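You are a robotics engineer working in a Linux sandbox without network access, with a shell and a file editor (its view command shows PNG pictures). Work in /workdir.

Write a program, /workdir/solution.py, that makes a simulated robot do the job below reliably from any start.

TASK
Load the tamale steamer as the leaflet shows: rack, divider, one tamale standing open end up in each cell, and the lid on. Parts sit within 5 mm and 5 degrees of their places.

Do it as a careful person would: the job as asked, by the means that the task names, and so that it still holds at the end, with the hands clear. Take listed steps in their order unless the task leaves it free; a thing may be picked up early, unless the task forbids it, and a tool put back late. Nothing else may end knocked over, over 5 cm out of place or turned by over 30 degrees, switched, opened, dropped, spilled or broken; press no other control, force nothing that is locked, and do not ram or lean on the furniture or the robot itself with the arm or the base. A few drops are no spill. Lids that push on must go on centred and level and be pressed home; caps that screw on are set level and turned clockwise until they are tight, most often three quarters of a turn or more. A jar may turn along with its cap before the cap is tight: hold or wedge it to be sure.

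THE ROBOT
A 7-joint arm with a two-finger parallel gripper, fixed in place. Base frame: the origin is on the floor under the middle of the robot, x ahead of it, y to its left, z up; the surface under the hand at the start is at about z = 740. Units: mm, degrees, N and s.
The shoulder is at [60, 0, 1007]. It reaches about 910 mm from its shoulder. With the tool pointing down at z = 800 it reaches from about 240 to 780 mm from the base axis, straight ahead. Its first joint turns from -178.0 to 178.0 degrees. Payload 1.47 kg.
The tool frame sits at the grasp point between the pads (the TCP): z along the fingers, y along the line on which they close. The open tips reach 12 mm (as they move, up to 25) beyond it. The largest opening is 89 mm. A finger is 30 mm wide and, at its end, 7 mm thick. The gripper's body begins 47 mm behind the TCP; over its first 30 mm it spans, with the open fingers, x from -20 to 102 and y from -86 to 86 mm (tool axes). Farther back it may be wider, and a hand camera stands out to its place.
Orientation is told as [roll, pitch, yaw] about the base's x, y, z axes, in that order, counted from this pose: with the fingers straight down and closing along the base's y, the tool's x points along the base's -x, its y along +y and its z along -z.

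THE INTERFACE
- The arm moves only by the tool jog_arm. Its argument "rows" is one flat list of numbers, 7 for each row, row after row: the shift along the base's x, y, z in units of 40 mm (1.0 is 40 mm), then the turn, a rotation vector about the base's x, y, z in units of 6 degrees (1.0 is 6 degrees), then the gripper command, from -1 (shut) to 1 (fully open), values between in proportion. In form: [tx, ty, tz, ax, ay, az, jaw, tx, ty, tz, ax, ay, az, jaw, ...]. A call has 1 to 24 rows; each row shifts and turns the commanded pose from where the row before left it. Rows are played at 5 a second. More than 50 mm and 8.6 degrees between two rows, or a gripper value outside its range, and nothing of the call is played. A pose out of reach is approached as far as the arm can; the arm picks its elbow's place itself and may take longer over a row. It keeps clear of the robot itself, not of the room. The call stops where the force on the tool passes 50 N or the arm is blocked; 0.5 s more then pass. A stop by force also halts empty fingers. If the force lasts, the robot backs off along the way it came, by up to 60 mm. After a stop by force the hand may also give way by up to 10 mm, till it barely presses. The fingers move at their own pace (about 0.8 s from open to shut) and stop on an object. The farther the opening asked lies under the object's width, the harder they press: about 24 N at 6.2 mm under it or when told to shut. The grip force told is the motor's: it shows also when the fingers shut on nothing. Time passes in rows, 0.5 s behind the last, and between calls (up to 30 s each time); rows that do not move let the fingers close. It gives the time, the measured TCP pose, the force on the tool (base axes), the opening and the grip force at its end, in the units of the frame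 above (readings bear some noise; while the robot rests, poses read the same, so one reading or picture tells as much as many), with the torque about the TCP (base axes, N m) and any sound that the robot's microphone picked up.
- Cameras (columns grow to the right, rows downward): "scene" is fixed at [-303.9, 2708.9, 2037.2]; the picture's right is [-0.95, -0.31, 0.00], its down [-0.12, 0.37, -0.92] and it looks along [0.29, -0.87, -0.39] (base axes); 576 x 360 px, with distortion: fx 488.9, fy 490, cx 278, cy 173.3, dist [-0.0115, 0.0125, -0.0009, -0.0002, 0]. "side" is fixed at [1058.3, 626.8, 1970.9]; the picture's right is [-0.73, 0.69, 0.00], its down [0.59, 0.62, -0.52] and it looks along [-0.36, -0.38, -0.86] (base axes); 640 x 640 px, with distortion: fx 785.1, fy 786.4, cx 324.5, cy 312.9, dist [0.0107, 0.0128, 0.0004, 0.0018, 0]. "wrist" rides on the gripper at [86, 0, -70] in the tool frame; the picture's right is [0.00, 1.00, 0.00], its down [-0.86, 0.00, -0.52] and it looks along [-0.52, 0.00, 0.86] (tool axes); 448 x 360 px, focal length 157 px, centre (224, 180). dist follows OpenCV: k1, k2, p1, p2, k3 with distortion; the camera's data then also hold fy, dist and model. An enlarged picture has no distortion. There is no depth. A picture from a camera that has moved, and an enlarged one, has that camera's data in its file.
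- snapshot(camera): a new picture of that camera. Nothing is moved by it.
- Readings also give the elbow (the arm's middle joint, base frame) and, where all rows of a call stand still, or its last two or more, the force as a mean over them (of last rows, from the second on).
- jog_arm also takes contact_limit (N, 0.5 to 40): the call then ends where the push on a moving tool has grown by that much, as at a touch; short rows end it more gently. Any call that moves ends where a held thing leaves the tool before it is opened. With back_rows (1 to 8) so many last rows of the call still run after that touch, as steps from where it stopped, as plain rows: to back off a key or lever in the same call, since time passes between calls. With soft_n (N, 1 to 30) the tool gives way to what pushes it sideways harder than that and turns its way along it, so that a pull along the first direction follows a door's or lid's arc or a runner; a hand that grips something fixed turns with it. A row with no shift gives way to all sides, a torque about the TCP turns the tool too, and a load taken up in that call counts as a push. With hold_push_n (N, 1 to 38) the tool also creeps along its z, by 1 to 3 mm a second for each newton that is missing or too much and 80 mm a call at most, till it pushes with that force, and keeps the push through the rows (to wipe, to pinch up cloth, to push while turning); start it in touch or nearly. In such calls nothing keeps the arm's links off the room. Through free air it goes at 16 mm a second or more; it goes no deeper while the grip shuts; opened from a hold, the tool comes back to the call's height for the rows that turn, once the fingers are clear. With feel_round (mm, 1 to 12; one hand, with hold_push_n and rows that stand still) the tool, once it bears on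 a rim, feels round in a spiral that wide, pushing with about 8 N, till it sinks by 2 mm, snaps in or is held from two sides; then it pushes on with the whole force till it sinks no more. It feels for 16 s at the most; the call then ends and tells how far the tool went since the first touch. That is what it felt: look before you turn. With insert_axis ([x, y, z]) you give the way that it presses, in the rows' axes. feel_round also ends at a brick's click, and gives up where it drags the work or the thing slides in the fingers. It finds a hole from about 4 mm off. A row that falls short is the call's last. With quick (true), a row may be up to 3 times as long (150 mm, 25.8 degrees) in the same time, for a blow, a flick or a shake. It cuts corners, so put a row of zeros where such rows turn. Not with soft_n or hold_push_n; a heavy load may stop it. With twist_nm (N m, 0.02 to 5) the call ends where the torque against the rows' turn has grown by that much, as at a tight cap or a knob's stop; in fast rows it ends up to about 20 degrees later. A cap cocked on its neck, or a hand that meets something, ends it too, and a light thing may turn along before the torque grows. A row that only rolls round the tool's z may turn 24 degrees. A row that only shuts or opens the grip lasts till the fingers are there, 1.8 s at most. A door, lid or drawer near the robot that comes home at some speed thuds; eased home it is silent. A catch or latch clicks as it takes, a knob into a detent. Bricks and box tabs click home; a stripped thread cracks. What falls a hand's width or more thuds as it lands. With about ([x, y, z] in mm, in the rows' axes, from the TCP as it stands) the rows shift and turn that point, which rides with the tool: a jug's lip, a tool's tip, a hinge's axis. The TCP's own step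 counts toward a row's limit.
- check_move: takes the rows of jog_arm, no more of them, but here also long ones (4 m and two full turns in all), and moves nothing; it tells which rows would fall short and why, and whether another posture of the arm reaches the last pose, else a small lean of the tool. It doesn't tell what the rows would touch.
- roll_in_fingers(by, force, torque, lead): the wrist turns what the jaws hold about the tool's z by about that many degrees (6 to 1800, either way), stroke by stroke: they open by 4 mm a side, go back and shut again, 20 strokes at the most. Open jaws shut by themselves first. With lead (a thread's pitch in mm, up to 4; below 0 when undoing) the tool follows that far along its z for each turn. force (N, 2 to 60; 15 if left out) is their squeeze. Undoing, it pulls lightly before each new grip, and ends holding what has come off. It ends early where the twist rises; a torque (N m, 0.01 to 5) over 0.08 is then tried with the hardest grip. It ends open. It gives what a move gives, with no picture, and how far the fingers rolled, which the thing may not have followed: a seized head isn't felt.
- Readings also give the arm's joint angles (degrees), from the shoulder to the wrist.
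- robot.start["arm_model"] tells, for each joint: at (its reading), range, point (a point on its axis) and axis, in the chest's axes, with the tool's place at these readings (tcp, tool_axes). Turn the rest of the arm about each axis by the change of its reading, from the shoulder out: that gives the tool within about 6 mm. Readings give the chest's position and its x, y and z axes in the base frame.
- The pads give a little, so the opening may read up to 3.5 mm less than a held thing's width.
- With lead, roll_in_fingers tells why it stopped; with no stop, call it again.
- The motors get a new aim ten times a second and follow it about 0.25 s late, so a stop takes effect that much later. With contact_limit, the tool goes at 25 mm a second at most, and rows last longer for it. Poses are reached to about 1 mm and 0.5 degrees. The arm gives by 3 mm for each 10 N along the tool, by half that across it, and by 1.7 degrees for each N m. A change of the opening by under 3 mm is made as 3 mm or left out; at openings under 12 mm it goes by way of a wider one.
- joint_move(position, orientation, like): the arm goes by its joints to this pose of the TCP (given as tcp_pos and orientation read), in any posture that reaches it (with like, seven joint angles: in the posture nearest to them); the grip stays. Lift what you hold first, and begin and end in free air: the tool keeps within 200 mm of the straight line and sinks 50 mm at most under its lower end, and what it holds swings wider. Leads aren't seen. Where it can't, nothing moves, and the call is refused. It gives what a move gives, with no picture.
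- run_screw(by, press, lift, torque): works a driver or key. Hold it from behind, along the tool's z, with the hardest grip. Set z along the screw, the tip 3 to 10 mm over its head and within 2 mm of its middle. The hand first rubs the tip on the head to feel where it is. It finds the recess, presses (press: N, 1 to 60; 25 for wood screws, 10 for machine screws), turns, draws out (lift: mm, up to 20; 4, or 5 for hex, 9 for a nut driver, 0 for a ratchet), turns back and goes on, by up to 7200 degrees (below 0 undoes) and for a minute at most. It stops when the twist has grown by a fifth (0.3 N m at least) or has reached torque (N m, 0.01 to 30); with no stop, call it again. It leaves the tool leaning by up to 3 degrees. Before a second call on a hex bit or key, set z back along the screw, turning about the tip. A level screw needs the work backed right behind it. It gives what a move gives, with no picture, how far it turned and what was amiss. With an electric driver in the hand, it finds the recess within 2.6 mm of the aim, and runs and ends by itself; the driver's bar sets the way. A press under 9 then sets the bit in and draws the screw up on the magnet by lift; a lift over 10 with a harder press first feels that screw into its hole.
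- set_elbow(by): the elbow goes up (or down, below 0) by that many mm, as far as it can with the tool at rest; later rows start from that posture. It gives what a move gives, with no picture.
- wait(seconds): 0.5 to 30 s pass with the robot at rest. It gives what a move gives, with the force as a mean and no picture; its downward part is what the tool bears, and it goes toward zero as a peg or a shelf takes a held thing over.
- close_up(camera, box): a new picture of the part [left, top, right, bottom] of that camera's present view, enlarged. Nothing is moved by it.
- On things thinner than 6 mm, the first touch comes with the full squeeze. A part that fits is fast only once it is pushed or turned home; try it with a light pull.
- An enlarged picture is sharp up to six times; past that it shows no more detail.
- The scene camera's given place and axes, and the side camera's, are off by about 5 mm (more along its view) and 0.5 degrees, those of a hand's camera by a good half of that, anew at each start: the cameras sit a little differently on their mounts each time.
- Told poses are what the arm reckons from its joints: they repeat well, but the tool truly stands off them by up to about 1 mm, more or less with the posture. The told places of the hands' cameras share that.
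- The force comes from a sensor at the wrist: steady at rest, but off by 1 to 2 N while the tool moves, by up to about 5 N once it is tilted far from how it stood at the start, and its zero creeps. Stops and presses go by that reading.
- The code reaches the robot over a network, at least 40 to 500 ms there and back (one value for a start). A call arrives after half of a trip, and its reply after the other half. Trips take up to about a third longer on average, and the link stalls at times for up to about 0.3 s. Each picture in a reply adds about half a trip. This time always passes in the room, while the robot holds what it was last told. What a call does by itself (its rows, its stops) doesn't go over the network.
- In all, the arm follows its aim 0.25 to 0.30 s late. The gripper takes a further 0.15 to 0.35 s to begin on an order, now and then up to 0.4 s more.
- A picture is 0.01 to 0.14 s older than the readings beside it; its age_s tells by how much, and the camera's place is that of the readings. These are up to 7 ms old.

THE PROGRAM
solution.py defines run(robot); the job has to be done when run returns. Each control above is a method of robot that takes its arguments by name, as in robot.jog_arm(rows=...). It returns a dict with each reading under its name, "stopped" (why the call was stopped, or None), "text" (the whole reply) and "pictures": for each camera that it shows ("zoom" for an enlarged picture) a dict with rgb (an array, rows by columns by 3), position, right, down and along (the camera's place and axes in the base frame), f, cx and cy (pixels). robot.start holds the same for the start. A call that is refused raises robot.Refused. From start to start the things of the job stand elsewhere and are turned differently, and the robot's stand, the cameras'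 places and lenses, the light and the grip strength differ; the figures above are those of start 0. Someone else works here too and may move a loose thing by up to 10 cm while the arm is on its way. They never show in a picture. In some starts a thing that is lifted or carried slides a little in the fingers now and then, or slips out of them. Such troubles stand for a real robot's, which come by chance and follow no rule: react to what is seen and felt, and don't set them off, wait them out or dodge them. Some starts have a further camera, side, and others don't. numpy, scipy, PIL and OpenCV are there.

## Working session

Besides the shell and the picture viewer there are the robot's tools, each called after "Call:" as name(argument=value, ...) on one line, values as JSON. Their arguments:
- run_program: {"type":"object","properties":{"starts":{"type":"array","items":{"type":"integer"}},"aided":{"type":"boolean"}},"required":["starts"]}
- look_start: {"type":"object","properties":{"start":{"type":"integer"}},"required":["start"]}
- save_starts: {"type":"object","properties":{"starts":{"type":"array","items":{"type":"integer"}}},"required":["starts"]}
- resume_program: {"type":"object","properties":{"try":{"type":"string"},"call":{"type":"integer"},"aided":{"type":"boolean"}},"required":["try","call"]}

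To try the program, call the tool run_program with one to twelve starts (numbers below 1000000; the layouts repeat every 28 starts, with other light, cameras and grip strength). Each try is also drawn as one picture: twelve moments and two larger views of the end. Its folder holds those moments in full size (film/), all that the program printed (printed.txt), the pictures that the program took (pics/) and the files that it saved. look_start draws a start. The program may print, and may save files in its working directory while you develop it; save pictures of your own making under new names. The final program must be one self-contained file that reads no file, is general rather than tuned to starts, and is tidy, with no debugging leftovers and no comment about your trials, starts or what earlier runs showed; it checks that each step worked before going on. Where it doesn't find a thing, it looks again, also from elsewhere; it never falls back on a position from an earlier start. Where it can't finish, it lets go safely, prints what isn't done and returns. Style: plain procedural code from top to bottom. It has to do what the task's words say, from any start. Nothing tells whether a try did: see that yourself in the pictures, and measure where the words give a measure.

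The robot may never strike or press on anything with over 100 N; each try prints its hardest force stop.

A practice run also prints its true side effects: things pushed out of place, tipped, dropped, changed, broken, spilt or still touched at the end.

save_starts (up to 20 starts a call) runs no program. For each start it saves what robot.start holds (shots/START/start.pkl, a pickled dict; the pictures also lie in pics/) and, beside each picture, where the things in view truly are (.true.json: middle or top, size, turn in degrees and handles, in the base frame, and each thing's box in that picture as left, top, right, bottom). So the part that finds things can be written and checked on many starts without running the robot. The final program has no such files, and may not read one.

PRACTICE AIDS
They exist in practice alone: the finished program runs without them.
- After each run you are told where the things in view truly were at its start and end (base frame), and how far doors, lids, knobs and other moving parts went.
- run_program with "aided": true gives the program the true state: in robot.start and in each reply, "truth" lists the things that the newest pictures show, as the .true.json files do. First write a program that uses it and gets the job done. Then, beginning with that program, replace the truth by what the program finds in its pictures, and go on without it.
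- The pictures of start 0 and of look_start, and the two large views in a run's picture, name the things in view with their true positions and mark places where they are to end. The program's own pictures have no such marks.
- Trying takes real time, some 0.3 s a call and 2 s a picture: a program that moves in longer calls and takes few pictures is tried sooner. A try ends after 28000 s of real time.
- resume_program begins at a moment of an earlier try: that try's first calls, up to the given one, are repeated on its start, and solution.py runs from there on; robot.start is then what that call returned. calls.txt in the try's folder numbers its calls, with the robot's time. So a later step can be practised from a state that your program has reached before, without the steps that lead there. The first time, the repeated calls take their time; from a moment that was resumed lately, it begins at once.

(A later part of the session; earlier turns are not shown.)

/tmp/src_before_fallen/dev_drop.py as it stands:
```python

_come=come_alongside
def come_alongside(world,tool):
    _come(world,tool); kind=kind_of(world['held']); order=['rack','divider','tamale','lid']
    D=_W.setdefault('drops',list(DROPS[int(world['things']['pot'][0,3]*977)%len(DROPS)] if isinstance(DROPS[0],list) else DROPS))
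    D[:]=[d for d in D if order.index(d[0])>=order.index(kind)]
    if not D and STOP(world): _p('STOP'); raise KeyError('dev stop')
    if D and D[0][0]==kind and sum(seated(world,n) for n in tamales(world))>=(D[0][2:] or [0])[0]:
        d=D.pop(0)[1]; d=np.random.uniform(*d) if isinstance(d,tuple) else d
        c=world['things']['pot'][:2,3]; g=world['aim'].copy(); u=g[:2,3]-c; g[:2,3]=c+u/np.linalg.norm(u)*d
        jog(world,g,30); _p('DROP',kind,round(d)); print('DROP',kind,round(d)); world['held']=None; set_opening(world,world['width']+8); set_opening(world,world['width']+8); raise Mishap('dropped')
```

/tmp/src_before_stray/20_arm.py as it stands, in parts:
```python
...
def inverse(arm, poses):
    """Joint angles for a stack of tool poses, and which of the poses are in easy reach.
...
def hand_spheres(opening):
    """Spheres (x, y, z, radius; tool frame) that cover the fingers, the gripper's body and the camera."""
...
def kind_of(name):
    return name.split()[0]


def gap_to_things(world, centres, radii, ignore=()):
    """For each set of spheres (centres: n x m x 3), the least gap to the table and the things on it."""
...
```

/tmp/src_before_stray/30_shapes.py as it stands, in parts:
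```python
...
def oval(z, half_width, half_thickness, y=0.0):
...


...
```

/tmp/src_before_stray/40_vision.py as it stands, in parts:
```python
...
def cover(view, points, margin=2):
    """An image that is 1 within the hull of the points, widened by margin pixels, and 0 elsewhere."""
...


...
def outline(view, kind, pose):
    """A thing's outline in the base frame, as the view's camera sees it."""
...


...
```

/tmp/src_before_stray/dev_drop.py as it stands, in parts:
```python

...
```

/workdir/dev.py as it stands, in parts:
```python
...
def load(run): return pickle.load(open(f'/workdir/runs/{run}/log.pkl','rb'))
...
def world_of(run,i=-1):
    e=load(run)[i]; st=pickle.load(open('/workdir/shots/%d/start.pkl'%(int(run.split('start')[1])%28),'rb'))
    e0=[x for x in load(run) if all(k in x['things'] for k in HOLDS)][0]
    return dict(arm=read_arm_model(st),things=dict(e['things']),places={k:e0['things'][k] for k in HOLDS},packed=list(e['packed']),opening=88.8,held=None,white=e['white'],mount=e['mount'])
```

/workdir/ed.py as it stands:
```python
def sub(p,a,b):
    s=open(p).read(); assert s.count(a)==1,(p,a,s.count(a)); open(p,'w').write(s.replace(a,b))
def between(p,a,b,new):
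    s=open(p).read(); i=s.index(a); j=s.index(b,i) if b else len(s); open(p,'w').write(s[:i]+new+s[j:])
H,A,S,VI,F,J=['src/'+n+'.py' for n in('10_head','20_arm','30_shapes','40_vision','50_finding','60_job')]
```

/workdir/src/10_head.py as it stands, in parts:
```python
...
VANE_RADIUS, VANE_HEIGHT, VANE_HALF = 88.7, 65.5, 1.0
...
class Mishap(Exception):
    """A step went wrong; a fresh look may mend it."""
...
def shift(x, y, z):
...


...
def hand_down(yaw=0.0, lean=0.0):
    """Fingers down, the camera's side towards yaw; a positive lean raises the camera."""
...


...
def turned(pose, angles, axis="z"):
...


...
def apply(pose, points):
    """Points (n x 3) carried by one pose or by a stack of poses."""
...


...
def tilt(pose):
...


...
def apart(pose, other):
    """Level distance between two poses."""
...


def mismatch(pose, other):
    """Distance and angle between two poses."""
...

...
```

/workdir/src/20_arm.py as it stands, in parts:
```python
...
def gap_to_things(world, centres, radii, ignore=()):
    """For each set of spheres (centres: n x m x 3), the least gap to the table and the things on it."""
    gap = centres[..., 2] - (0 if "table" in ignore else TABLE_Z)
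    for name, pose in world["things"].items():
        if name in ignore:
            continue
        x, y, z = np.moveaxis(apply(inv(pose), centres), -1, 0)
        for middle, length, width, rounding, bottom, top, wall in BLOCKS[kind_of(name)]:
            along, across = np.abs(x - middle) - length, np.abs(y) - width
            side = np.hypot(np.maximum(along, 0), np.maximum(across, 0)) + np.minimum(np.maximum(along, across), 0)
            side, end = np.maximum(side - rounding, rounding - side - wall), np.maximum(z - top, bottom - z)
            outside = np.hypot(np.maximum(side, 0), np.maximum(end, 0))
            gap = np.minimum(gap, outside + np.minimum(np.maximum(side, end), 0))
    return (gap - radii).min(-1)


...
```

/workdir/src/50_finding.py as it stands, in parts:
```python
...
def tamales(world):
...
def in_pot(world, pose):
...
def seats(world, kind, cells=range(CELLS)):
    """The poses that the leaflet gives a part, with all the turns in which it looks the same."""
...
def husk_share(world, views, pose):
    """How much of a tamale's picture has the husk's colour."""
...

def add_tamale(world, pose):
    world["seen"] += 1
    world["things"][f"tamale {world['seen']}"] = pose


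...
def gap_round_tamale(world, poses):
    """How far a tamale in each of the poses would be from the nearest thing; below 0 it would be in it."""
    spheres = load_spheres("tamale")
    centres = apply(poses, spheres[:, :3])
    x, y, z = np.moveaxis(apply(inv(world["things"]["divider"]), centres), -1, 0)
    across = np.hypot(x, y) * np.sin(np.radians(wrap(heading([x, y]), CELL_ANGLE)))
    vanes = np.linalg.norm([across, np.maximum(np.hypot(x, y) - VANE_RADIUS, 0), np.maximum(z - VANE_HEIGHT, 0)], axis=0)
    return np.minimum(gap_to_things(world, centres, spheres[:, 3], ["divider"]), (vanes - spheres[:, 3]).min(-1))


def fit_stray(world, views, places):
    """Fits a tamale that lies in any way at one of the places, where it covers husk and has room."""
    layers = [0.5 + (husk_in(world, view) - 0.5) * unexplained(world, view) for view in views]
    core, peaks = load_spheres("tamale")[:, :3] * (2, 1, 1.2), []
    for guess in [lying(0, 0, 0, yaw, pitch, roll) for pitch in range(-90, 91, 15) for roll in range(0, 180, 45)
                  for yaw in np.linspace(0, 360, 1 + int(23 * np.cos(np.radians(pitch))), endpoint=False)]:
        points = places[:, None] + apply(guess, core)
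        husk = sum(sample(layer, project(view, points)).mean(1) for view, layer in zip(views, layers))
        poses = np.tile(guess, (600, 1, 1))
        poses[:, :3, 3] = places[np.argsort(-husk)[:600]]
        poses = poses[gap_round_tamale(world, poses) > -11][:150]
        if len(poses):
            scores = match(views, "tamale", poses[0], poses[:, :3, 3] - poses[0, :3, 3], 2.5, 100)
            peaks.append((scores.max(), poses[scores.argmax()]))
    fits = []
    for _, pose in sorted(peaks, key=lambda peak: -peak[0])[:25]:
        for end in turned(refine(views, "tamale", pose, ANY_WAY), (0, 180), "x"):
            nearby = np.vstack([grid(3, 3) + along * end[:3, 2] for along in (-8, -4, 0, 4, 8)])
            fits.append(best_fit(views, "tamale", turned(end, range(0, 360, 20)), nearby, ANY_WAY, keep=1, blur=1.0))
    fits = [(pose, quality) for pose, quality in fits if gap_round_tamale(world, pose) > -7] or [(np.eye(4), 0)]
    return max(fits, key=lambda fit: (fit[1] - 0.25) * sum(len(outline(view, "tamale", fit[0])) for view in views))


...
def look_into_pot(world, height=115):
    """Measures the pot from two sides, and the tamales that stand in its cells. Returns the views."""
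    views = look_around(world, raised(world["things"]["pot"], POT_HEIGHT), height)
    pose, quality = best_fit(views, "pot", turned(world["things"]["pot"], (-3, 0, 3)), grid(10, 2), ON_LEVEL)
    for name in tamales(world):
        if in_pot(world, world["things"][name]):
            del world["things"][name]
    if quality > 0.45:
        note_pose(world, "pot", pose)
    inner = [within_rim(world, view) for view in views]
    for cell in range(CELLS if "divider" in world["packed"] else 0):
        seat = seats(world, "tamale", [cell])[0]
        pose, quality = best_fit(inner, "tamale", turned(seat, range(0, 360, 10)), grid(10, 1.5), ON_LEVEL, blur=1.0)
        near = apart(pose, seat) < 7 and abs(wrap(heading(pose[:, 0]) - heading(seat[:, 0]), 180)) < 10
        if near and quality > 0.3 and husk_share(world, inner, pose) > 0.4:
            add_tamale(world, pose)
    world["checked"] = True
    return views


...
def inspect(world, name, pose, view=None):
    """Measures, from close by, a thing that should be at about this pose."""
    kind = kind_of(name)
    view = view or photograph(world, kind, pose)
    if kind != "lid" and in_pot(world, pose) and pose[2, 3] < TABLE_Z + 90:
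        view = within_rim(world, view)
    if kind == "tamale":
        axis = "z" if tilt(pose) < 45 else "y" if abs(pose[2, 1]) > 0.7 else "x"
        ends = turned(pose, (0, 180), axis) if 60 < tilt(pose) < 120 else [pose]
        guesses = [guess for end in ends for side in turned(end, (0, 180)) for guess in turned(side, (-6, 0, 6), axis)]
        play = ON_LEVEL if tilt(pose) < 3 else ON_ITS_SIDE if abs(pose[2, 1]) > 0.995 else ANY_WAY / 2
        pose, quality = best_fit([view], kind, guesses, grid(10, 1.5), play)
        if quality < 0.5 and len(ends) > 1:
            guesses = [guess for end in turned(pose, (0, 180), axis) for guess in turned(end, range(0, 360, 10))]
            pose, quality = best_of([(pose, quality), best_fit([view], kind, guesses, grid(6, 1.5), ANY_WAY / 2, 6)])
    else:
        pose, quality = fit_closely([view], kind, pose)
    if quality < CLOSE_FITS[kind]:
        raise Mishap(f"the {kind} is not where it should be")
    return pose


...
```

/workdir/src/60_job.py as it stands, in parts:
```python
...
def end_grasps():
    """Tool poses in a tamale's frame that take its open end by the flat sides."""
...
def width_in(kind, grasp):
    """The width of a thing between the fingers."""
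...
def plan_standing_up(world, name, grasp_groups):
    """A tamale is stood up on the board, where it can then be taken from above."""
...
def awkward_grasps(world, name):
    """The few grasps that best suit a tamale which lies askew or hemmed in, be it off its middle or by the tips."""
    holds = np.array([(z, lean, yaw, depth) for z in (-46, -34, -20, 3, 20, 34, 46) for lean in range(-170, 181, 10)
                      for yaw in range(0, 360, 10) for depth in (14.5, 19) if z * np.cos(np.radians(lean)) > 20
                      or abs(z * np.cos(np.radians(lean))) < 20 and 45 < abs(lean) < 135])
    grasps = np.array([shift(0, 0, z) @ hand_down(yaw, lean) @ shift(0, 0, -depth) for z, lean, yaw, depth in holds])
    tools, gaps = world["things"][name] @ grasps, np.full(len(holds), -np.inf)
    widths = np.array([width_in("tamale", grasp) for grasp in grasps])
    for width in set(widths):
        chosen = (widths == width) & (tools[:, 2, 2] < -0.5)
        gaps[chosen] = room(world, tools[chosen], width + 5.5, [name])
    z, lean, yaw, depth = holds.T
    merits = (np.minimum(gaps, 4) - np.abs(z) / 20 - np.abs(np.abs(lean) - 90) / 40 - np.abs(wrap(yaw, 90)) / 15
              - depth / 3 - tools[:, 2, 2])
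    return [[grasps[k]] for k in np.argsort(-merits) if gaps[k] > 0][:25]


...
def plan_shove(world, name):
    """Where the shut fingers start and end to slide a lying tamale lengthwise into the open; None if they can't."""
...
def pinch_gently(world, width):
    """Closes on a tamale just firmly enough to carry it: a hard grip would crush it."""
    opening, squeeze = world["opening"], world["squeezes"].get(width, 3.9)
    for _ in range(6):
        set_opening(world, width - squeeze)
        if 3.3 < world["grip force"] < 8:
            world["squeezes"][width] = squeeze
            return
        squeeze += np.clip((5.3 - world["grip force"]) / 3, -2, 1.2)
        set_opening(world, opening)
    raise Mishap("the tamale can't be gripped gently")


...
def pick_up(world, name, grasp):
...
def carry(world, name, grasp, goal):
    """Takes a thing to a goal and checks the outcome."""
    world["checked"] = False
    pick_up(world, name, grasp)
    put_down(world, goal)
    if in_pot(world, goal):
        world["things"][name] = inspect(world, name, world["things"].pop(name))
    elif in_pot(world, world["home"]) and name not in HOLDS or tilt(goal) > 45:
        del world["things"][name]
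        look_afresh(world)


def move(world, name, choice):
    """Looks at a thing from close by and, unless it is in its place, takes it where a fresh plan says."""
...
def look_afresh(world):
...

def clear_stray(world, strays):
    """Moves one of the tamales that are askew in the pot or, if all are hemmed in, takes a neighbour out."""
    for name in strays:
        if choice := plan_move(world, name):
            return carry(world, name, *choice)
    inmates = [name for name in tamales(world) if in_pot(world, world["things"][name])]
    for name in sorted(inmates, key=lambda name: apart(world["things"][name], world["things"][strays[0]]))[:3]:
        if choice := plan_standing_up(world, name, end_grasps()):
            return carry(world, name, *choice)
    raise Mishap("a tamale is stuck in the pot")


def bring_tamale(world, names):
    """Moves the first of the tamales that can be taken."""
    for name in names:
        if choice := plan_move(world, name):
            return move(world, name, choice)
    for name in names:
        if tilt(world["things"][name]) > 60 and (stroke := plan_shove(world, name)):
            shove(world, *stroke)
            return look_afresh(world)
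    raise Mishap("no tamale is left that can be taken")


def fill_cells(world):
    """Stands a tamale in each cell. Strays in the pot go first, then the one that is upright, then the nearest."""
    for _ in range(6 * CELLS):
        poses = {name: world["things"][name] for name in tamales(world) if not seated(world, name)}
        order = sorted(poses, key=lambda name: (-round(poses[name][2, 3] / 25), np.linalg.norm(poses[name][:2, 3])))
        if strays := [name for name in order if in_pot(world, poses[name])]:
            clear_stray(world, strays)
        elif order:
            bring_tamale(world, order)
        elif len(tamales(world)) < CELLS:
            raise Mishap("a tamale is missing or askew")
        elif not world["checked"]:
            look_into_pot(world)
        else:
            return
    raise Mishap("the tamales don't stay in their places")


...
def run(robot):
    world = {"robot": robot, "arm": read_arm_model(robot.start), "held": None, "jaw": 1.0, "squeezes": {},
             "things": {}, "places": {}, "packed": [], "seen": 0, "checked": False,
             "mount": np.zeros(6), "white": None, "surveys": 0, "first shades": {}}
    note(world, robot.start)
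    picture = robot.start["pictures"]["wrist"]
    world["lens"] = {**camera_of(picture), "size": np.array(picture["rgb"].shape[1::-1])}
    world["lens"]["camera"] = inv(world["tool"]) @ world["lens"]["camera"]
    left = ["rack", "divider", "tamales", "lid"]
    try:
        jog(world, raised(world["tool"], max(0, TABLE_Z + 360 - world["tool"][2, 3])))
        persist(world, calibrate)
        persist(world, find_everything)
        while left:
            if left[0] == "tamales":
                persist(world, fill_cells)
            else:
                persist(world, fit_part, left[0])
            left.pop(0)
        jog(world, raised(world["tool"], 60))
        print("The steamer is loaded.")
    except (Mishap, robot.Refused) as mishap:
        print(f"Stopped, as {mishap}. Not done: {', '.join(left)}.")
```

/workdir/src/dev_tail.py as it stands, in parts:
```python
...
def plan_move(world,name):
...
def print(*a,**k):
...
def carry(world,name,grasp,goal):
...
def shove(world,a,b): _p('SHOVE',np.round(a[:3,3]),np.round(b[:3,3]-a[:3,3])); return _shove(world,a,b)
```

```bash
cd /workdir; export OMP_NUM_THREADS=1 OPENBLAS_NUM_THREADS=1; cat > /tmp/e.py <<'EOF'
exec(open('ed.py').read())
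sub(F,'def add_tamale(','''def filling_shows(views, pose):
    """Whether the red filling is seen in a tamale's open end."""
    mouth = apply(pose, oval(50, 15, 9))
    shades = np.hstack([view["yellow"][cover(view, mouth, 0) * view["free"] > 0] for view in views])
    return len(shades) > 10 and np.ptp(np.percentile(shades, (4, 60))) > 0.25


def add_tamale(''')
sub(F,'''    fits = [(pose, quality) for pose, quality in fits if gap_round_tamale(world, pose) > -7] or [(np.eye(4), 0)]
    return max(fits, key=lambda fit: (fit[1] - 0.25) * sum(len(outline(view, "tamale", fit[0])) for view in views))
''','''    return max(((pose, quality) for pose, quality in fits
                if gap_round_tamale(world, pose) > -7 and (tilt(pose) > 35 or filling_shows(views, pose))),
               key=lambda fit: (fit[1] - 0.25) * sum(len(outline(view, "tamale", fit[0])) for view in views),
               default=(shift(*places[0]), 0))
''')
sub(F,'if near and quality > 0.3 and husk_share(world, inner, pose) > 0.4:','if near and quality > 0.3 and husk_share(world, inner, pose) > 0.4 and filling_shows(inner, pose):')
sub(F,'''        guesses = [guess for end in ends for side in turned(end, (0, 180)) for guess in turned(side, (-6, 0, 6), axis)]
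''','''        guesses = [guess for end in ends for side in turned(end, (0, 180))
                   for guess in turned(side, range(-6, 7, 2), axis)]
''')
sub(F,'''    vanes = np.linalg.norm([across, np.maximum(np.hypot(x, y) - VANE_RADIUS, 0), np.maximum(z - VANE_HEIGHT, 0)], axis=0)
''','''    vanes = np.hypot(across, np.hypot(np.maximum(np.hypot(x, y) - VANE_RADIUS, 0), np.maximum(z - VANE_HEIGHT, 0)))
''')
sub(J,'''    """The few grasps that best suit a tamale which lies askew or hemmed in, be it off its middle or by the tips."""
    holds = np.array([(z, lean, yaw, depth) for z in (-46, -34, -20, 3, 20, 34, 46) for lean in range(-170, 181, 10)
''','''    """The few grasps that best suit a tamale which lies askew or hemmed in; by its very end if all else has failed."""
    heights = (-34, -20, 3, 20, 34, -46, 46)[:7 if world["stuck"] else 5]
    holds = np.array([(z, lean, yaw, depth) for z in heights for lean in range(-170, 181, 10)
''')
sub(J,'if 3.3 < world["grip force"] < 8:','if 3.3 < world["grip force"] < 7:')
sub(J,'''    world["checked"] = False
    pick_up''','''    world["checked"] = world["stuck"] = False
    pick_up''')
between(J,'def clear_stray(','def fill_cells(','''def clear_stray(world, strays):
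    """Moves one of the tamales that are askew in the pot or, if all are hemmed in, takes a neighbour out."""
    poses = {name: world["things"][name] for name in tamales(world) if in_pot(world, world["things"][name])}
    for name in strays:
        if choice := plan_move(world, name):
            return move(world, name, choice) if tilt(poses[name]) < 3 else carry(world, name, *choice)
    distances = {name: apart(pose, poses[strays[0]]) for name, pose in poses.items()}
    for name in sorted(poses, key=distances.get):
        if distances[name] < 85 and (choice := plan_standing_up(world, name, end_grasps())):
            return carry(world, name, *choice)
    world["stuck"] = True
    raise Mishap("a tamale is stuck in the pot")


def bring_tamale(world, names):
    """Moves the first of the tamales that can be taken or, if all are hemmed in, slides one into the open."""
    for name in names:
        if choice := plan_move(world, name):
            return move(world, name, choice)
    for name in names:
        if tilt(world["things"][name]) > 60 and (stroke := plan_shove(world, name)):
            shove(world, *stroke)
            return look_afresh(world)
    world["stuck"] = True
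    raise Mishap("no tamale is left that can be taken")


''')
sub(J,'"seen": 0, "checked": False,','"seen": 0, "checked": False, "stuck": False,')
sub('dev.py',"opening=88.8,held=None,","opening=88.8,held=None,stuck=False,")
EOF
python3 /tmp/e.py; cat > /tmp/q3.py <<'EOF'
exec(open('dev.py').read())
# offline walk-through: which moves clear the strays of logged states
def sim(W,tag):
    out=[]
    for it in range(6):
        st=[n for n in tamales(W) if in_pot(W,W['things'][n]) and (tilt(W['things'][n])>3 or min(mismatch(W['things'][n],s)[0]+mismatch(W['things'][n],s)[1]/2 for s in seats(W,'tamale'))>9)]
        if not st: break
        st.sort(key=lambda n:-round(W['things'][n][2,3]/25))
        def carry_(w,n,g,goal): out.append(f"{'S' if n in st else 'n'}:z{(g@[0,0,14,1])[2]:.0f},l{180-tilt(g):.0f},w{width_in('tamale',g)}"); w['things'][n]=goal; w['stuck']=False
        globals().update(carry=carry_,move=lambda w,n,c:carry_(w,n,*c))
        try: clear_stray(W,st)
        except Mishap:
            out.append('STUCK')
            if out[-2:]==['STUCK']*2: break
    print(tag,out,flush=True)
if sys.argv[1]=='a':
  for k in (0,1,2,4,6,7,8,9,10,11,12):
    W=pickle.load(open(f'/tmp/w{k}.pkl','rb')); W['stuck']=False; sim(W,k)
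else:
  for s in (84,85,86,87,89,90):
    run=f'029_start{s}'; L=load(run); T=open(f'runs/{run}/trace.txt').read().split('\n')
    for i,l in enumerate(T):
        if l.startswith('DROP') and int(l.split()[-1])<101:
            c=[j for j in range(i,len(T)) if T[j].startswith('CARRY')][:1]
            if not c: continue
            k=[int(x.split()[2]) for x in T[i:c[0]] if ' PIC ' in x][-1]; W=world_of(run,k)
            f=[f for f in L[k]['fits'] if f[0]=='find_stray_tamales' and f[3]>.3]
            if f: W['things']['tamale 999']=f[-1][2]
            sim(W,f'{s} {l}')
EOF
(python3 /tmp/q3.py a > /tmp/o1 2>&1 &  python3 /tmp/q3.py b > /tmp/o2 2>&1; wait); cat /tmp/o1 /tmp/o2
```

```text
0 ['S:z39,l20,w37']
1 ['S:z34,l10,w47']
2 ['S:z3,l70,w36', 'S:z37,l50,w34', 'S:z39,l20,w37']
4 ['n:z31,l0,w33', 'S:z-34,l150,w33']
6 ['S:z20,l90,w33', 'S:z38,l40,w34']
7 ['S:z3,l85,w36', 'n:z31,l0,w33', 'STUCK', 'STUCK']
8 ['S:z34,l10,w47']
9 ['n:z31,l20,w33', 'S:z34,l50,w35']
10 ['STUCK', 'STUCK']
11 ['STUCK', 'S:z-46,l110,w34', 'S:z31,l0,w33', 'n:z31,l0,w33', 'STUCK', 'S:z49,l50,w37']
12 ['STUCK', 'S:z-46,l110,w33', 'S:z34,l10,w33', 'STUCK', 'STUCK']
84 DROP tamale 61 ['n:z31,l0,w33', 'S:z37,l50,w44']
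84 DROP tamale 36 ['S:z3,l130,w47', 'S:z31,l0,w33']
85 DROP tamale 77 ['S:z34,l80,w44']
85 DROP tamale 31 ['S:z20,l80,w33']
86 DROP tamale 86 ['n:z31,l0,w33', 'S:z37,l50,w46']
86 DROP tamale 80 []
87 DROP tamale 62 ['S:z38,l40,w34']
87 DROP tamale 70 ['S:z31,l0,w33']
89 DROP tamale 90 ['n:z31,l0,w33', 'STUCK', 'S:z46,l20,w47']
89 DROP tamale 53 ['S:z34,l10,w35', 'n:z31,l0,w33', 'STUCK', 'STUCK']
90 DROP tamale 87 ['S:z38,l30,w44']
90 DROP tamale 32 ['S:z31,l0,w33', 'n:z31,l0,w33', 'STUCK', 'S:z46,l10,w47']
```

```bash
cd /workdir; export OMP_NUM_THREADS=1 OPENBLAS_NUM_THREADS=1; cat > /tmp/e.py <<'EOF'
exec(open('ed.py').read())
sub(A,'''    """For each set of spheres (centres: n x m x 3), the least gap to the table and the things on it."""
''','''    """For each set of spheres (centres: n x m x 3), the least gap to the table and the things on it.

    When nothing else helps, tamales count as a little thinner, since they give way to a finger.
    """
''')
sub(A,'''        x, y, z = np.moveaxis(apply(inv(pose), centres), -1, 0)
        for middle''','''        x, y, z = np.moveaxis(apply(inv(pose), centres), -1, 0)
        give = 5 if world["stuck"] and kind_of(name) == "tamale" else 0
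        for middle''')
sub(A,'gap = np.minimum(gap, outside + np.minimum(np.maximum(side, end), 0))','gap = np.minimum(gap, give + outside + np.minimum(np.maximum(side, end), 0))')
sub(J,'''    world["checked"] = world["stuck"] = False
    pick_up(world, name, grasp)
''','''    world["checked"] = False
    pick_up(world, name, grasp)
    world["stuck"] = False
''')
sub(J,'- np.abs(z) / 20 -','- (z / 25) ** 2 -')
EOF
python3 /tmp/e.py; (python3 /tmp/q3.py a > /tmp/o1 2>&1 &  python3 /tmp/q3.py b > /tmp/o2 2>&1; wait); cat /tmp/o1 /tmp/o2 | grep STUCK
```

```text
7 ['S:z3,l85,w36', 'n:z31,l0,w33', 'STUCK', 'STUCK']
10 ['STUCK', 'S:z46,l10,w34']
11 ['STUCK', 'S:z20,l110,w34', 'S:z31,l0,w33', 'n:z31,l0,w33', 'STUCK', 'S:z37,l50,w37']
12 ['STUCK', 'S:z20,l110,w34', 'S:z34,l10,w33', 'STUCK', 'STUCK']
89 DROP tamale 90 ['n:z31,l0,w33', 'STUCK', 'S:z46,l20,w47']
89 DROP tamale 53 ['S:z34,l10,w35', 'n:z31,l0,w33', 'STUCK', 'S:z49,l50,w35', 'S:z34,l100,w34', 'S:z37,l50,w35']
90 DROP tamale 32 ['S:z31,l0,w33', 'n:z31,l0,w33', 'STUCK', 'S:z39,l20,w34']
```

```bash
cd /workdir; export OMP_NUM_THREADS=1 OPENBLAS_NUM_THREADS=1; cat > /tmp/q4.py <<'EOF'
exec(open('dev.py').read())
W=pickle.load(open('/tmp/w10.pkl','rb')); W['stuck']=False
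n=[n for n in tamales(W) if tilt(W['things'][n])>10][0]; p=W['things'][n]
for o in tamales(W):
    if o!=n and in_pot(W,W['things'][o]): del W['things'][o]
print(p[:3,3]-W['things']['pot'][:3,3],p[:3,:3])
for z in (20,34):
  for yaw in (90,270):
    for lean in (-40,-30,-20,-10,0,10,20,30,40):
        g=shift(0,0,z)@hand_down(yaw,lean)@shift(0,0,-14.5); t=p@g
        if tilt(t)<165: continue
        sp=hand_spheres(52.5); c=apply(t,sp[:,:3])
        r={k:gap_to_things({'things':{k:W['things'][k]},'stuck':False},c[:,None],sp[:,3:4]) for k in('pot','rack','divider')}
        print(z,yaw,lean,round(180-tilt(t)),inverse(W['arm'],[t])[1],{k:(round(v.min(),1),sp[v.argmin()].round().tolist()) for k,v in r.items()},plan_standing_up(W,n,[[g]]) is not None)
print(len(awkward_grasps(W,n)),plan_move(W,n) is not None)
EOF
python3 /tmp/q4.py | sed 's/np.float64//g' | cut -c1-200
```

```text
[39.79 33.41 83.72] [[ 0.95  0.02 -0.33]
 [-0.15  0.91 -0.4 ]
 [ 0.29  0.42  0.86]]
25 True
```

```bash
cd /workdir; cat > /tmp/d.py <<'EOF'

import os
np.random.seed(int.from_bytes(os.urandom(3),'big'))
DROPS=[('tamale',(40,118),np.random.randint(1,7))]
STOP=lambda w:False
_fp=fit_part
def fit_part(world,name):
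    if name!='lid': return _fp(world,name)
    global move
    def move(*a): raise KeyError('dev stop')
    _fp(world,name)
EOF
./mk.sh src/dev_tail.py /tmp/d.py src/dev_drop.py
```

```text
1715 solution.py
```

Call:
run_program(starts=[91,92,93,94,95,96], aided=true)

```text
start 91: the program ran to its end; ended at 947 s after 619 calls; force stops 0; side effects: none; picture: runs/030_start91/film.png
truly, at the start (base frame, mm): steamer pot middle [494.0, -6.0, 819.0], turned 1.0 degrees; steamer rack middle [374.0, -229.0, 814.0], turned -90.0 degrees; steamer divider middle [654.0, -217.0, 796.0], turned -89.0 degrees; husk tamale middle [374.0, 407.0, 768.0], turned -80.0 degrees; husk tamale middle [388.0, 330.0, 768.0], turned -80.0 degrees; husk tamale middle [402.0, 254.0, 768.0], turned -80.0 degrees; husk tamale middle [416.0, 177.0, 768.0], turned -80.0 degrees; husk tamale middle [527.0, 395.0, 768.0], turned -80.0 degrees; husk tamale middle [541.0, 319.0, 768.0], turned -80.0 degrees; husk tamale middle [555.0, 242.0, 768.0], turned -80.0 degrees; steamer lid middle [447.0, -464.0, 766.0], turned -176.0 degrees
truly, at the end (base frame, mm): steamer pot middle [494.0, -6.0, 819.0], turned 1.0 degrees; steamer rack middle [495.0, -5.0, 818.0], turned 1.0 degrees; steamer divider middle [493.0, -2.0, 826.0], turned -51.0 degrees; husk tamale middle [435.0, 20.0, 827.0], turned 156.0 degrees; husk tamale middle [478.0, 58.0, 827.0], turned 105.0 degrees; husk tamale middle [534.0, 45.0, 827.0], turned 53.0 degrees; husk tamale middle [558.0, -5.0, 827.0], turned 2.0 degrees; husk tamale middle [535.0, -55.0, 827.0], turned -49.0 degrees; husk tamale middle [481.0, -70.0, 827.0], turned -101.0 degrees; husk tamale middle [438.0, -35.0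, 827.0], turned -152.0 degrees; steamer lid middle [447.0, -464.0, 766.0], turned -176.0 degrees; tamale board middle [469.0, 306.0, 746.0], turned -80.0 degrees; steamer leaflet middle [777.0, 349.0, 873.0], turned -86.0 degrees
DROP tamale 73
Mishap: dropped.
'dev stop'

start 92: the program ran to its end; ended at 2309 s after 1273 calls; force stops 0; side effects: none; picture: runs/030_start92/film.png
truly, at the start (base frame, mm): steamer pot middle [585.0, 50.0, 819.0], turned 0.0 degrees; steamer rack middle [531.0, -184.0, 814.0], turned -90.0 degrees; steamer divider middle [772.0, -170.0, 796.0], turned -94.0 degrees; husk tamale middle [474.0, 463.0, 768.0], turned -77.0 degrees; husk tamale middle [492.0, 388.0, 768.0], turned -77.0 degrees; husk tamale middle [510.0, 312.0, 768.0], turned -77.0 degrees; husk tamale middle [528.0, 236.0, 768.0], turned -77.0 degrees; husk tamale middle [627.0, 460.0, 768.0], turned -77.0 degrees; husk tamale middle [645.0, 384.0, 768.0], turned -77.0 degrees; husk tamale middle [663.0, 308.0, 768.0], turned -77.0 degrees; steamer lid middle [540.0, -410.0, 766.0], turned 93.0 degrees
truly, at the end (base frame, mm): steamer pot middle [585.0, 50.0, 819.0], turned 0.0 degrees; steamer rack middle [586.0, 51.0, 818.0], turned 0.0 degrees; steamer divider middle [583.0, 55.0, 826.0], turned -47.0 degrees; husk tamale middle [527.0, 77.0, 827.0], turned 157.0 degrees; husk tamale middle [569.0, 113.0, 827.0], turned 106.0 degrees; husk tamale middle [625.0, 102.0, 827.0], turned 51.0 degrees; husk tamale middle [649.0, 50.0, 827.0], turned 0.0 degrees; husk tamale middle [626.0, 2.0, 827.0], turned -50.0 degrees; husk tamale middle [570.0, -12.0, 827.0], turned -103.0 degrees; husk tamale middle [527.0, 23.0, 827.0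], turned -154.0 degrees; steamer lid middle [540.0, -410.0, 766.0], turned 93.0 degrees
DROP tamale 81
Mishap: dropped.
Mishap: the tamale can't be gripped gently.
Mishap: a tamale is stuck in the pot.
Mishap: a tamale is stuck in the pot.
Mishap: the tamale can't be gripped gently.
Mishap: the tamale slipped out of the fingers.
'dev stop'

start 93: the program ran to its end; ended at 846 s after 529 calls; force stops 0; side effects: none; picture: runs/030_start93/film.png
truly, at the start (base frame, mm): steamer pot middle [584.0, -2.0, 819.0], turned 4.0 degrees; steamer rack middle [465.0, -261.0, 814.0], turned -84.0 degrees; steamer divider middle [752.0, -286.0, 796.0], turned 62.0 degrees; husk tamale middle [411.0, 415.0, 768.0], turned -89.0 degrees; husk tamale middle [413.0, 337.0, 768.0], turned -89.0 degrees; husk tamale middle [414.0, 259.0, 768.0], turned -89.0 degrees; husk tamale middle [415.0, 181.0, 768.0], turned -89.0 degrees; husk tamale middle [560.0, 378.0, 768.0], turned -89.0 degrees; husk tamale middle [561.0, 300.0, 768.0], turned -89.0 degrees; husk tamale middle [562.0, 222.0, 768.0], turned -89.0 degrees; steamer lid middle [509.0, -493.0, 766.0], turned 87.0 degrees
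truly, at the end (base frame, mm): steamer pot middle [584.0, -2.0, 819.0], turned 4.0 degrees; steamer rack middle [584.0, -2.0, 818.0], turned 4.0 degrees; steamer divider middle [585.0, -6.0, 826.0], turned 108.0 degrees; husk tamale middle [526.0, 23.0, 827.0], turned 158.0 degrees; husk tamale middle [567.0, 60.0, 827.0], turned 105.0 degrees; husk tamale middle [621.0, 51.0, 827.0], turned 55.0 degrees; husk tamale middle [648.0, 1.0, 827.0], turned 4.0 degrees; husk tamale middle [627.0, -50.0, 827.0], turned -48.0 degrees; husk tamale middle [572.0, -64.0, 827.0], turned -100.0 degrees; husk tamale middle [528.0, -30.0, 827.0], turned -150.0 degrees; steamer lid middle [509.0, -493.0, 766.0], turned 87.0 degrees; tamale board middle [488.0, 299.0, 746.0], turned -89.0 degrees
DROP tamale 118
Mishap: dropped.
'dev stop'

start 94: the program ran to its end; ended at 752 s after 512 calls; force stops 0; side effects: none; picture: runs/030_start94/film.png
truly, at the start (base frame, mm): steamer pot middle [456.0, 0.0, 819.0], turned 1.0 degrees; steamer rack middle [395.0, -235.0, 814.0], turned -92.0 degrees; steamer divider middle [620.0, -227.0, 796.0], turned -65.0 degrees; husk tamale middle [410.0, 412.0, 768.0], turned -90.0 degrees; husk tamale middle [410.0, 334.0, 768.0], turned -90.0 degrees; husk tamale middle [411.0, 256.0, 768.0], turned -90.0 degrees; husk tamale middle [411.0, 178.0, 768.0], turned -90.0 degrees; husk tamale middle [558.0, 373.0, 768.0], turned -90.0 degrees; husk tamale middle [558.0, 295.0, 768.0], turned -90.0 degrees; husk tamale middle [559.0, 217.0, 768.0], turned -90.0 degrees; steamer lid middle [506.0, -511.0, 766.0], turned -65.0 degrees
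truly, at the end (base frame, mm): steamer pot middle [456.0, 0.0, 819.0], turned 1.0 degrees; steamer rack middle [455.0, 0.0, 818.0], turned 1.0 degrees; steamer divider middle [453.0, 4.0, 826.0], turned -51.0 degrees; husk tamale middle [441.0, 64.0, 827.0], turned 104.0 degrees; husk tamale middle [497.0, 50.0, 827.0], turned 52.0 degrees; husk tamale middle [495.0, -49.0, 827.0], turned -51.0 degrees; husk tamale middle [519.0, 0.0, 827.0], turned 1.0 degrees; husk tamale middle [442.0, -64.0, 827.0], turned -102.0 degrees; husk tamale middle [398.0, -27.0, 827.0], turned -153.0 degrees; husk tamale middle [397.0, 29.0, 827.0], turned 155.0 degrees; steamer lid middle [506.0, -511.0, 766.0], turned -65.0 degrees; tamale board middle [485.0, 295.0, 746.0], turned -90.0 degrees; steamer leaflet middle [806.0, 209.0, 873.0], turned -93.0 degrees
DROP tamale 108
Mishap: dropped.
'dev stop'

start 95: the program ran to its end; ended at 1950 s after 1122 calls; force stops 0; side effects: none; picture: runs/030_start95/film.png
truly, at the start (base frame, mm): steamer pot middle [547.0, 11.0, 819.0], turned -3.0 degrees; steamer rack middle [448.0, -216.0, 814.0], turned -79.0 degrees; steamer divider middle [712.0, -218.0, 796.0], turned -99.0 degrees; husk tamale middle [438.0, 418.0, 768.0], turned -84.0 degrees; husk tamale middle [446.0, 341.0, 768.0], turned -84.0 degrees; husk tamale middle [453.0, 263.0, 768.0], turned -84.0 degrees; husk tamale middle [461.0, 186.0, 768.0], turned -84.0 degrees; husk tamale middle [589.0, 395.0, 768.0], turned -84.0 degrees; husk tamale middle [597.0, 317.0, 768.0], turned -84.0 degrees; husk tamale middle [605.0, 239.0, 768.0], turned -84.0 degrees; steamer lid middle [513.0, -472.0, 766.0], turned -114.0 degrees
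truly, at the end (base frame, mm): steamer pot middle [549.0, 6.0, 819.0], turned -2.0 degrees; steamer rack middle [550.0, 7.0, 818.0], turned -3.0 degrees; steamer divider middle [547.0, 10.0, 826.0], turned -53.0 degrees; husk tamale middle [493.0, 38.0, 827.0], turned 152.0 degrees; husk tamale middle [538.0, 68.0, 827.0], turned 101.0 degrees; husk tamale middle [592.0, 55.0, 827.0], turned 50.0 degrees; husk tamale middle [613.0, 4.0, 827.0], turned -2.0 degrees; husk tamale middle [586.0, -47.0, 827.0], turned -53.0 degrees; husk tamale middle [532.0, -57.0, 827.0], turned -105.0 degrees; husk tamale middle [491.0, -21.0, 827.0], turned -155.0 degrees; steamer lid middle [513.0, -472.0, 766.0], turned -114.0 degrees; steamer leaflet middle [883.0, 203.0, 873.0], turned -94.0 degrees; tamale board middle [524.0, 310.0, 746.0], turned -84.0 degrees
DROP tamale 41
Mishap: dropped.
Mishap: the tamale doesn't go down into its place.
Mishap: the fingers touched something on their way to the tamale.
Mishap: a tamale is stuck in the pot.
Mishap: the tamale slipped out of the fingers.
'dev stop'

start 96: the program ran to its end; ended at 4142 s after 2170 calls; force stops 0; side effects: none; picture: runs/030_start96/film.png
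truly, at the start (base frame, mm): steamer pot middle [517.0, -40.0, 819.0], turned -3.0 degrees; steamer rack middle [428.0, -328.0, 814.0], turned -88.0 degrees; steamer divider middle [626.0, -325.0, 796.0], turned 180.0 degrees; husk tamale middle [492.0, 380.0, 768.0], turned -94.0 degrees; husk tamale middle [486.0, 302.0, 768.0], turned -94.0 degrees; husk tamale middle [481.0, 225.0, 768.0], turned -94.0 degrees; husk tamale middle [475.0, 147.0, 768.0], turned -94.0 degrees; husk tamale middle [636.0, 331.0, 768.0], turned -94.0 degrees; husk tamale middle [631.0, 253.0, 768.0], turned -94.0 degrees; husk tamale middle [625.0, 175.0, 768.0], turned -94.0 degrees; steamer lid middle [665.0, -551.0, 766.0], turned -17.0 degrees; tamale board middle [558.0, 258.0, 746.0], turned -94.0 degrees
truly, at the end (base frame, mm): steamer pot middle [517.0, -40.0, 819.0], turned -3.0 degrees; steamer rack middle [519.0, -40.0, 818.0], turned -3.0 degrees; steamer divider middle [523.0, -39.0, 826.0], turned -158.0 degrees; husk tamale middle [462.0, -8.0, 827.0], turned 150.0 degrees; husk tamale middle [497.0, 25.0, 828.0], turned -55.0 degrees; husk tamale middle [571.0, 2.0, 828.0], turned 44.0 degrees; husk tamale middle [581.0, -44.0, 827.0], turned -3.0 degrees; husk tamale middle [519.0, 14.0, 881.0], turned -130.0 degrees; husk tamale middle [458.0, -64.0, 827.0], turned -158.0 degrees; steamer lid middle [665.0, -551.0, 766.0], turned -17.0 degrees; tamale board middle [558.0, 258.0, 746.0], turned -94.0 degrees
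Mishap: the tamale slipped out of the fingers.
Mishap: the tamale slipped out of the fingers.
Mishap: the tamale slipped out of the fingers.
DROP tamale 74
Mishap: dropped.
Mishap: the fingers touched something on their way to the tamale.
Mishap: the tamale can't be gripped gently.
Mishap: the tamale can't be gripped gently.
Mishap: the tamale can't be gripped gently.
Mishap: the fingers touched something on their way to the tamale.
Mishap: the fingers touched something on their way to the tamale.
Mishap: the tamale can't be gripped gently.
Mishap: the fingers touched something on their way to the tamale.
Mishap: the tamale can't be gripped gently.
Mishap: the fingers touched something on their way to the tamale.
Mishap: the fingers touched something on their way to the tamale.
Mishap: the tamale can't be gripped gently.
Mishap: the fingers touched something on their way to the tamale.
Mishap: the fingers touched something on their way to the tamale.
Mishap: the fingers touched something on their way to the tamale.
Mishap: the tamale can't be gripped gently.
Stopped, as it went wrong too often. Not done: tamales, lid.
```

```bash
cd /workdir && cat mk.sh && wc -l src/*.py && ls | head -80
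```

```text
#!/bin/bash
cd /workdir; cat src/[0-9]*.py ${1:+$@} > solution.py; python3 -m py_compile solution.py && wc -l solution.py
  153 src/10_head.py
  235 src/20_arm.py
  124 src/30_shapes.py
  178 src/40_vision.py
  449 src/50_finding.py
  469 src/60_job.py
  165 src/dev_aided.py
   11 src/dev_drop.py
   85 src/dev_tail.py
 1869 total
__pycache__
cases.pkl
cases.py
clr.py
dev.py
ed.py
exp.py
fit_tamale.py
kin.py
lib0.py
m2.py
m3.py
m4.py
meas.py
mk.sh
pics
pm.py
runs
shots
solution.py
src
src_old
start0
tcases.pkl
tcases.py
te.sh
texp.py
tm.sh
tq.sh
tr.sh
tt.sh
viz
```

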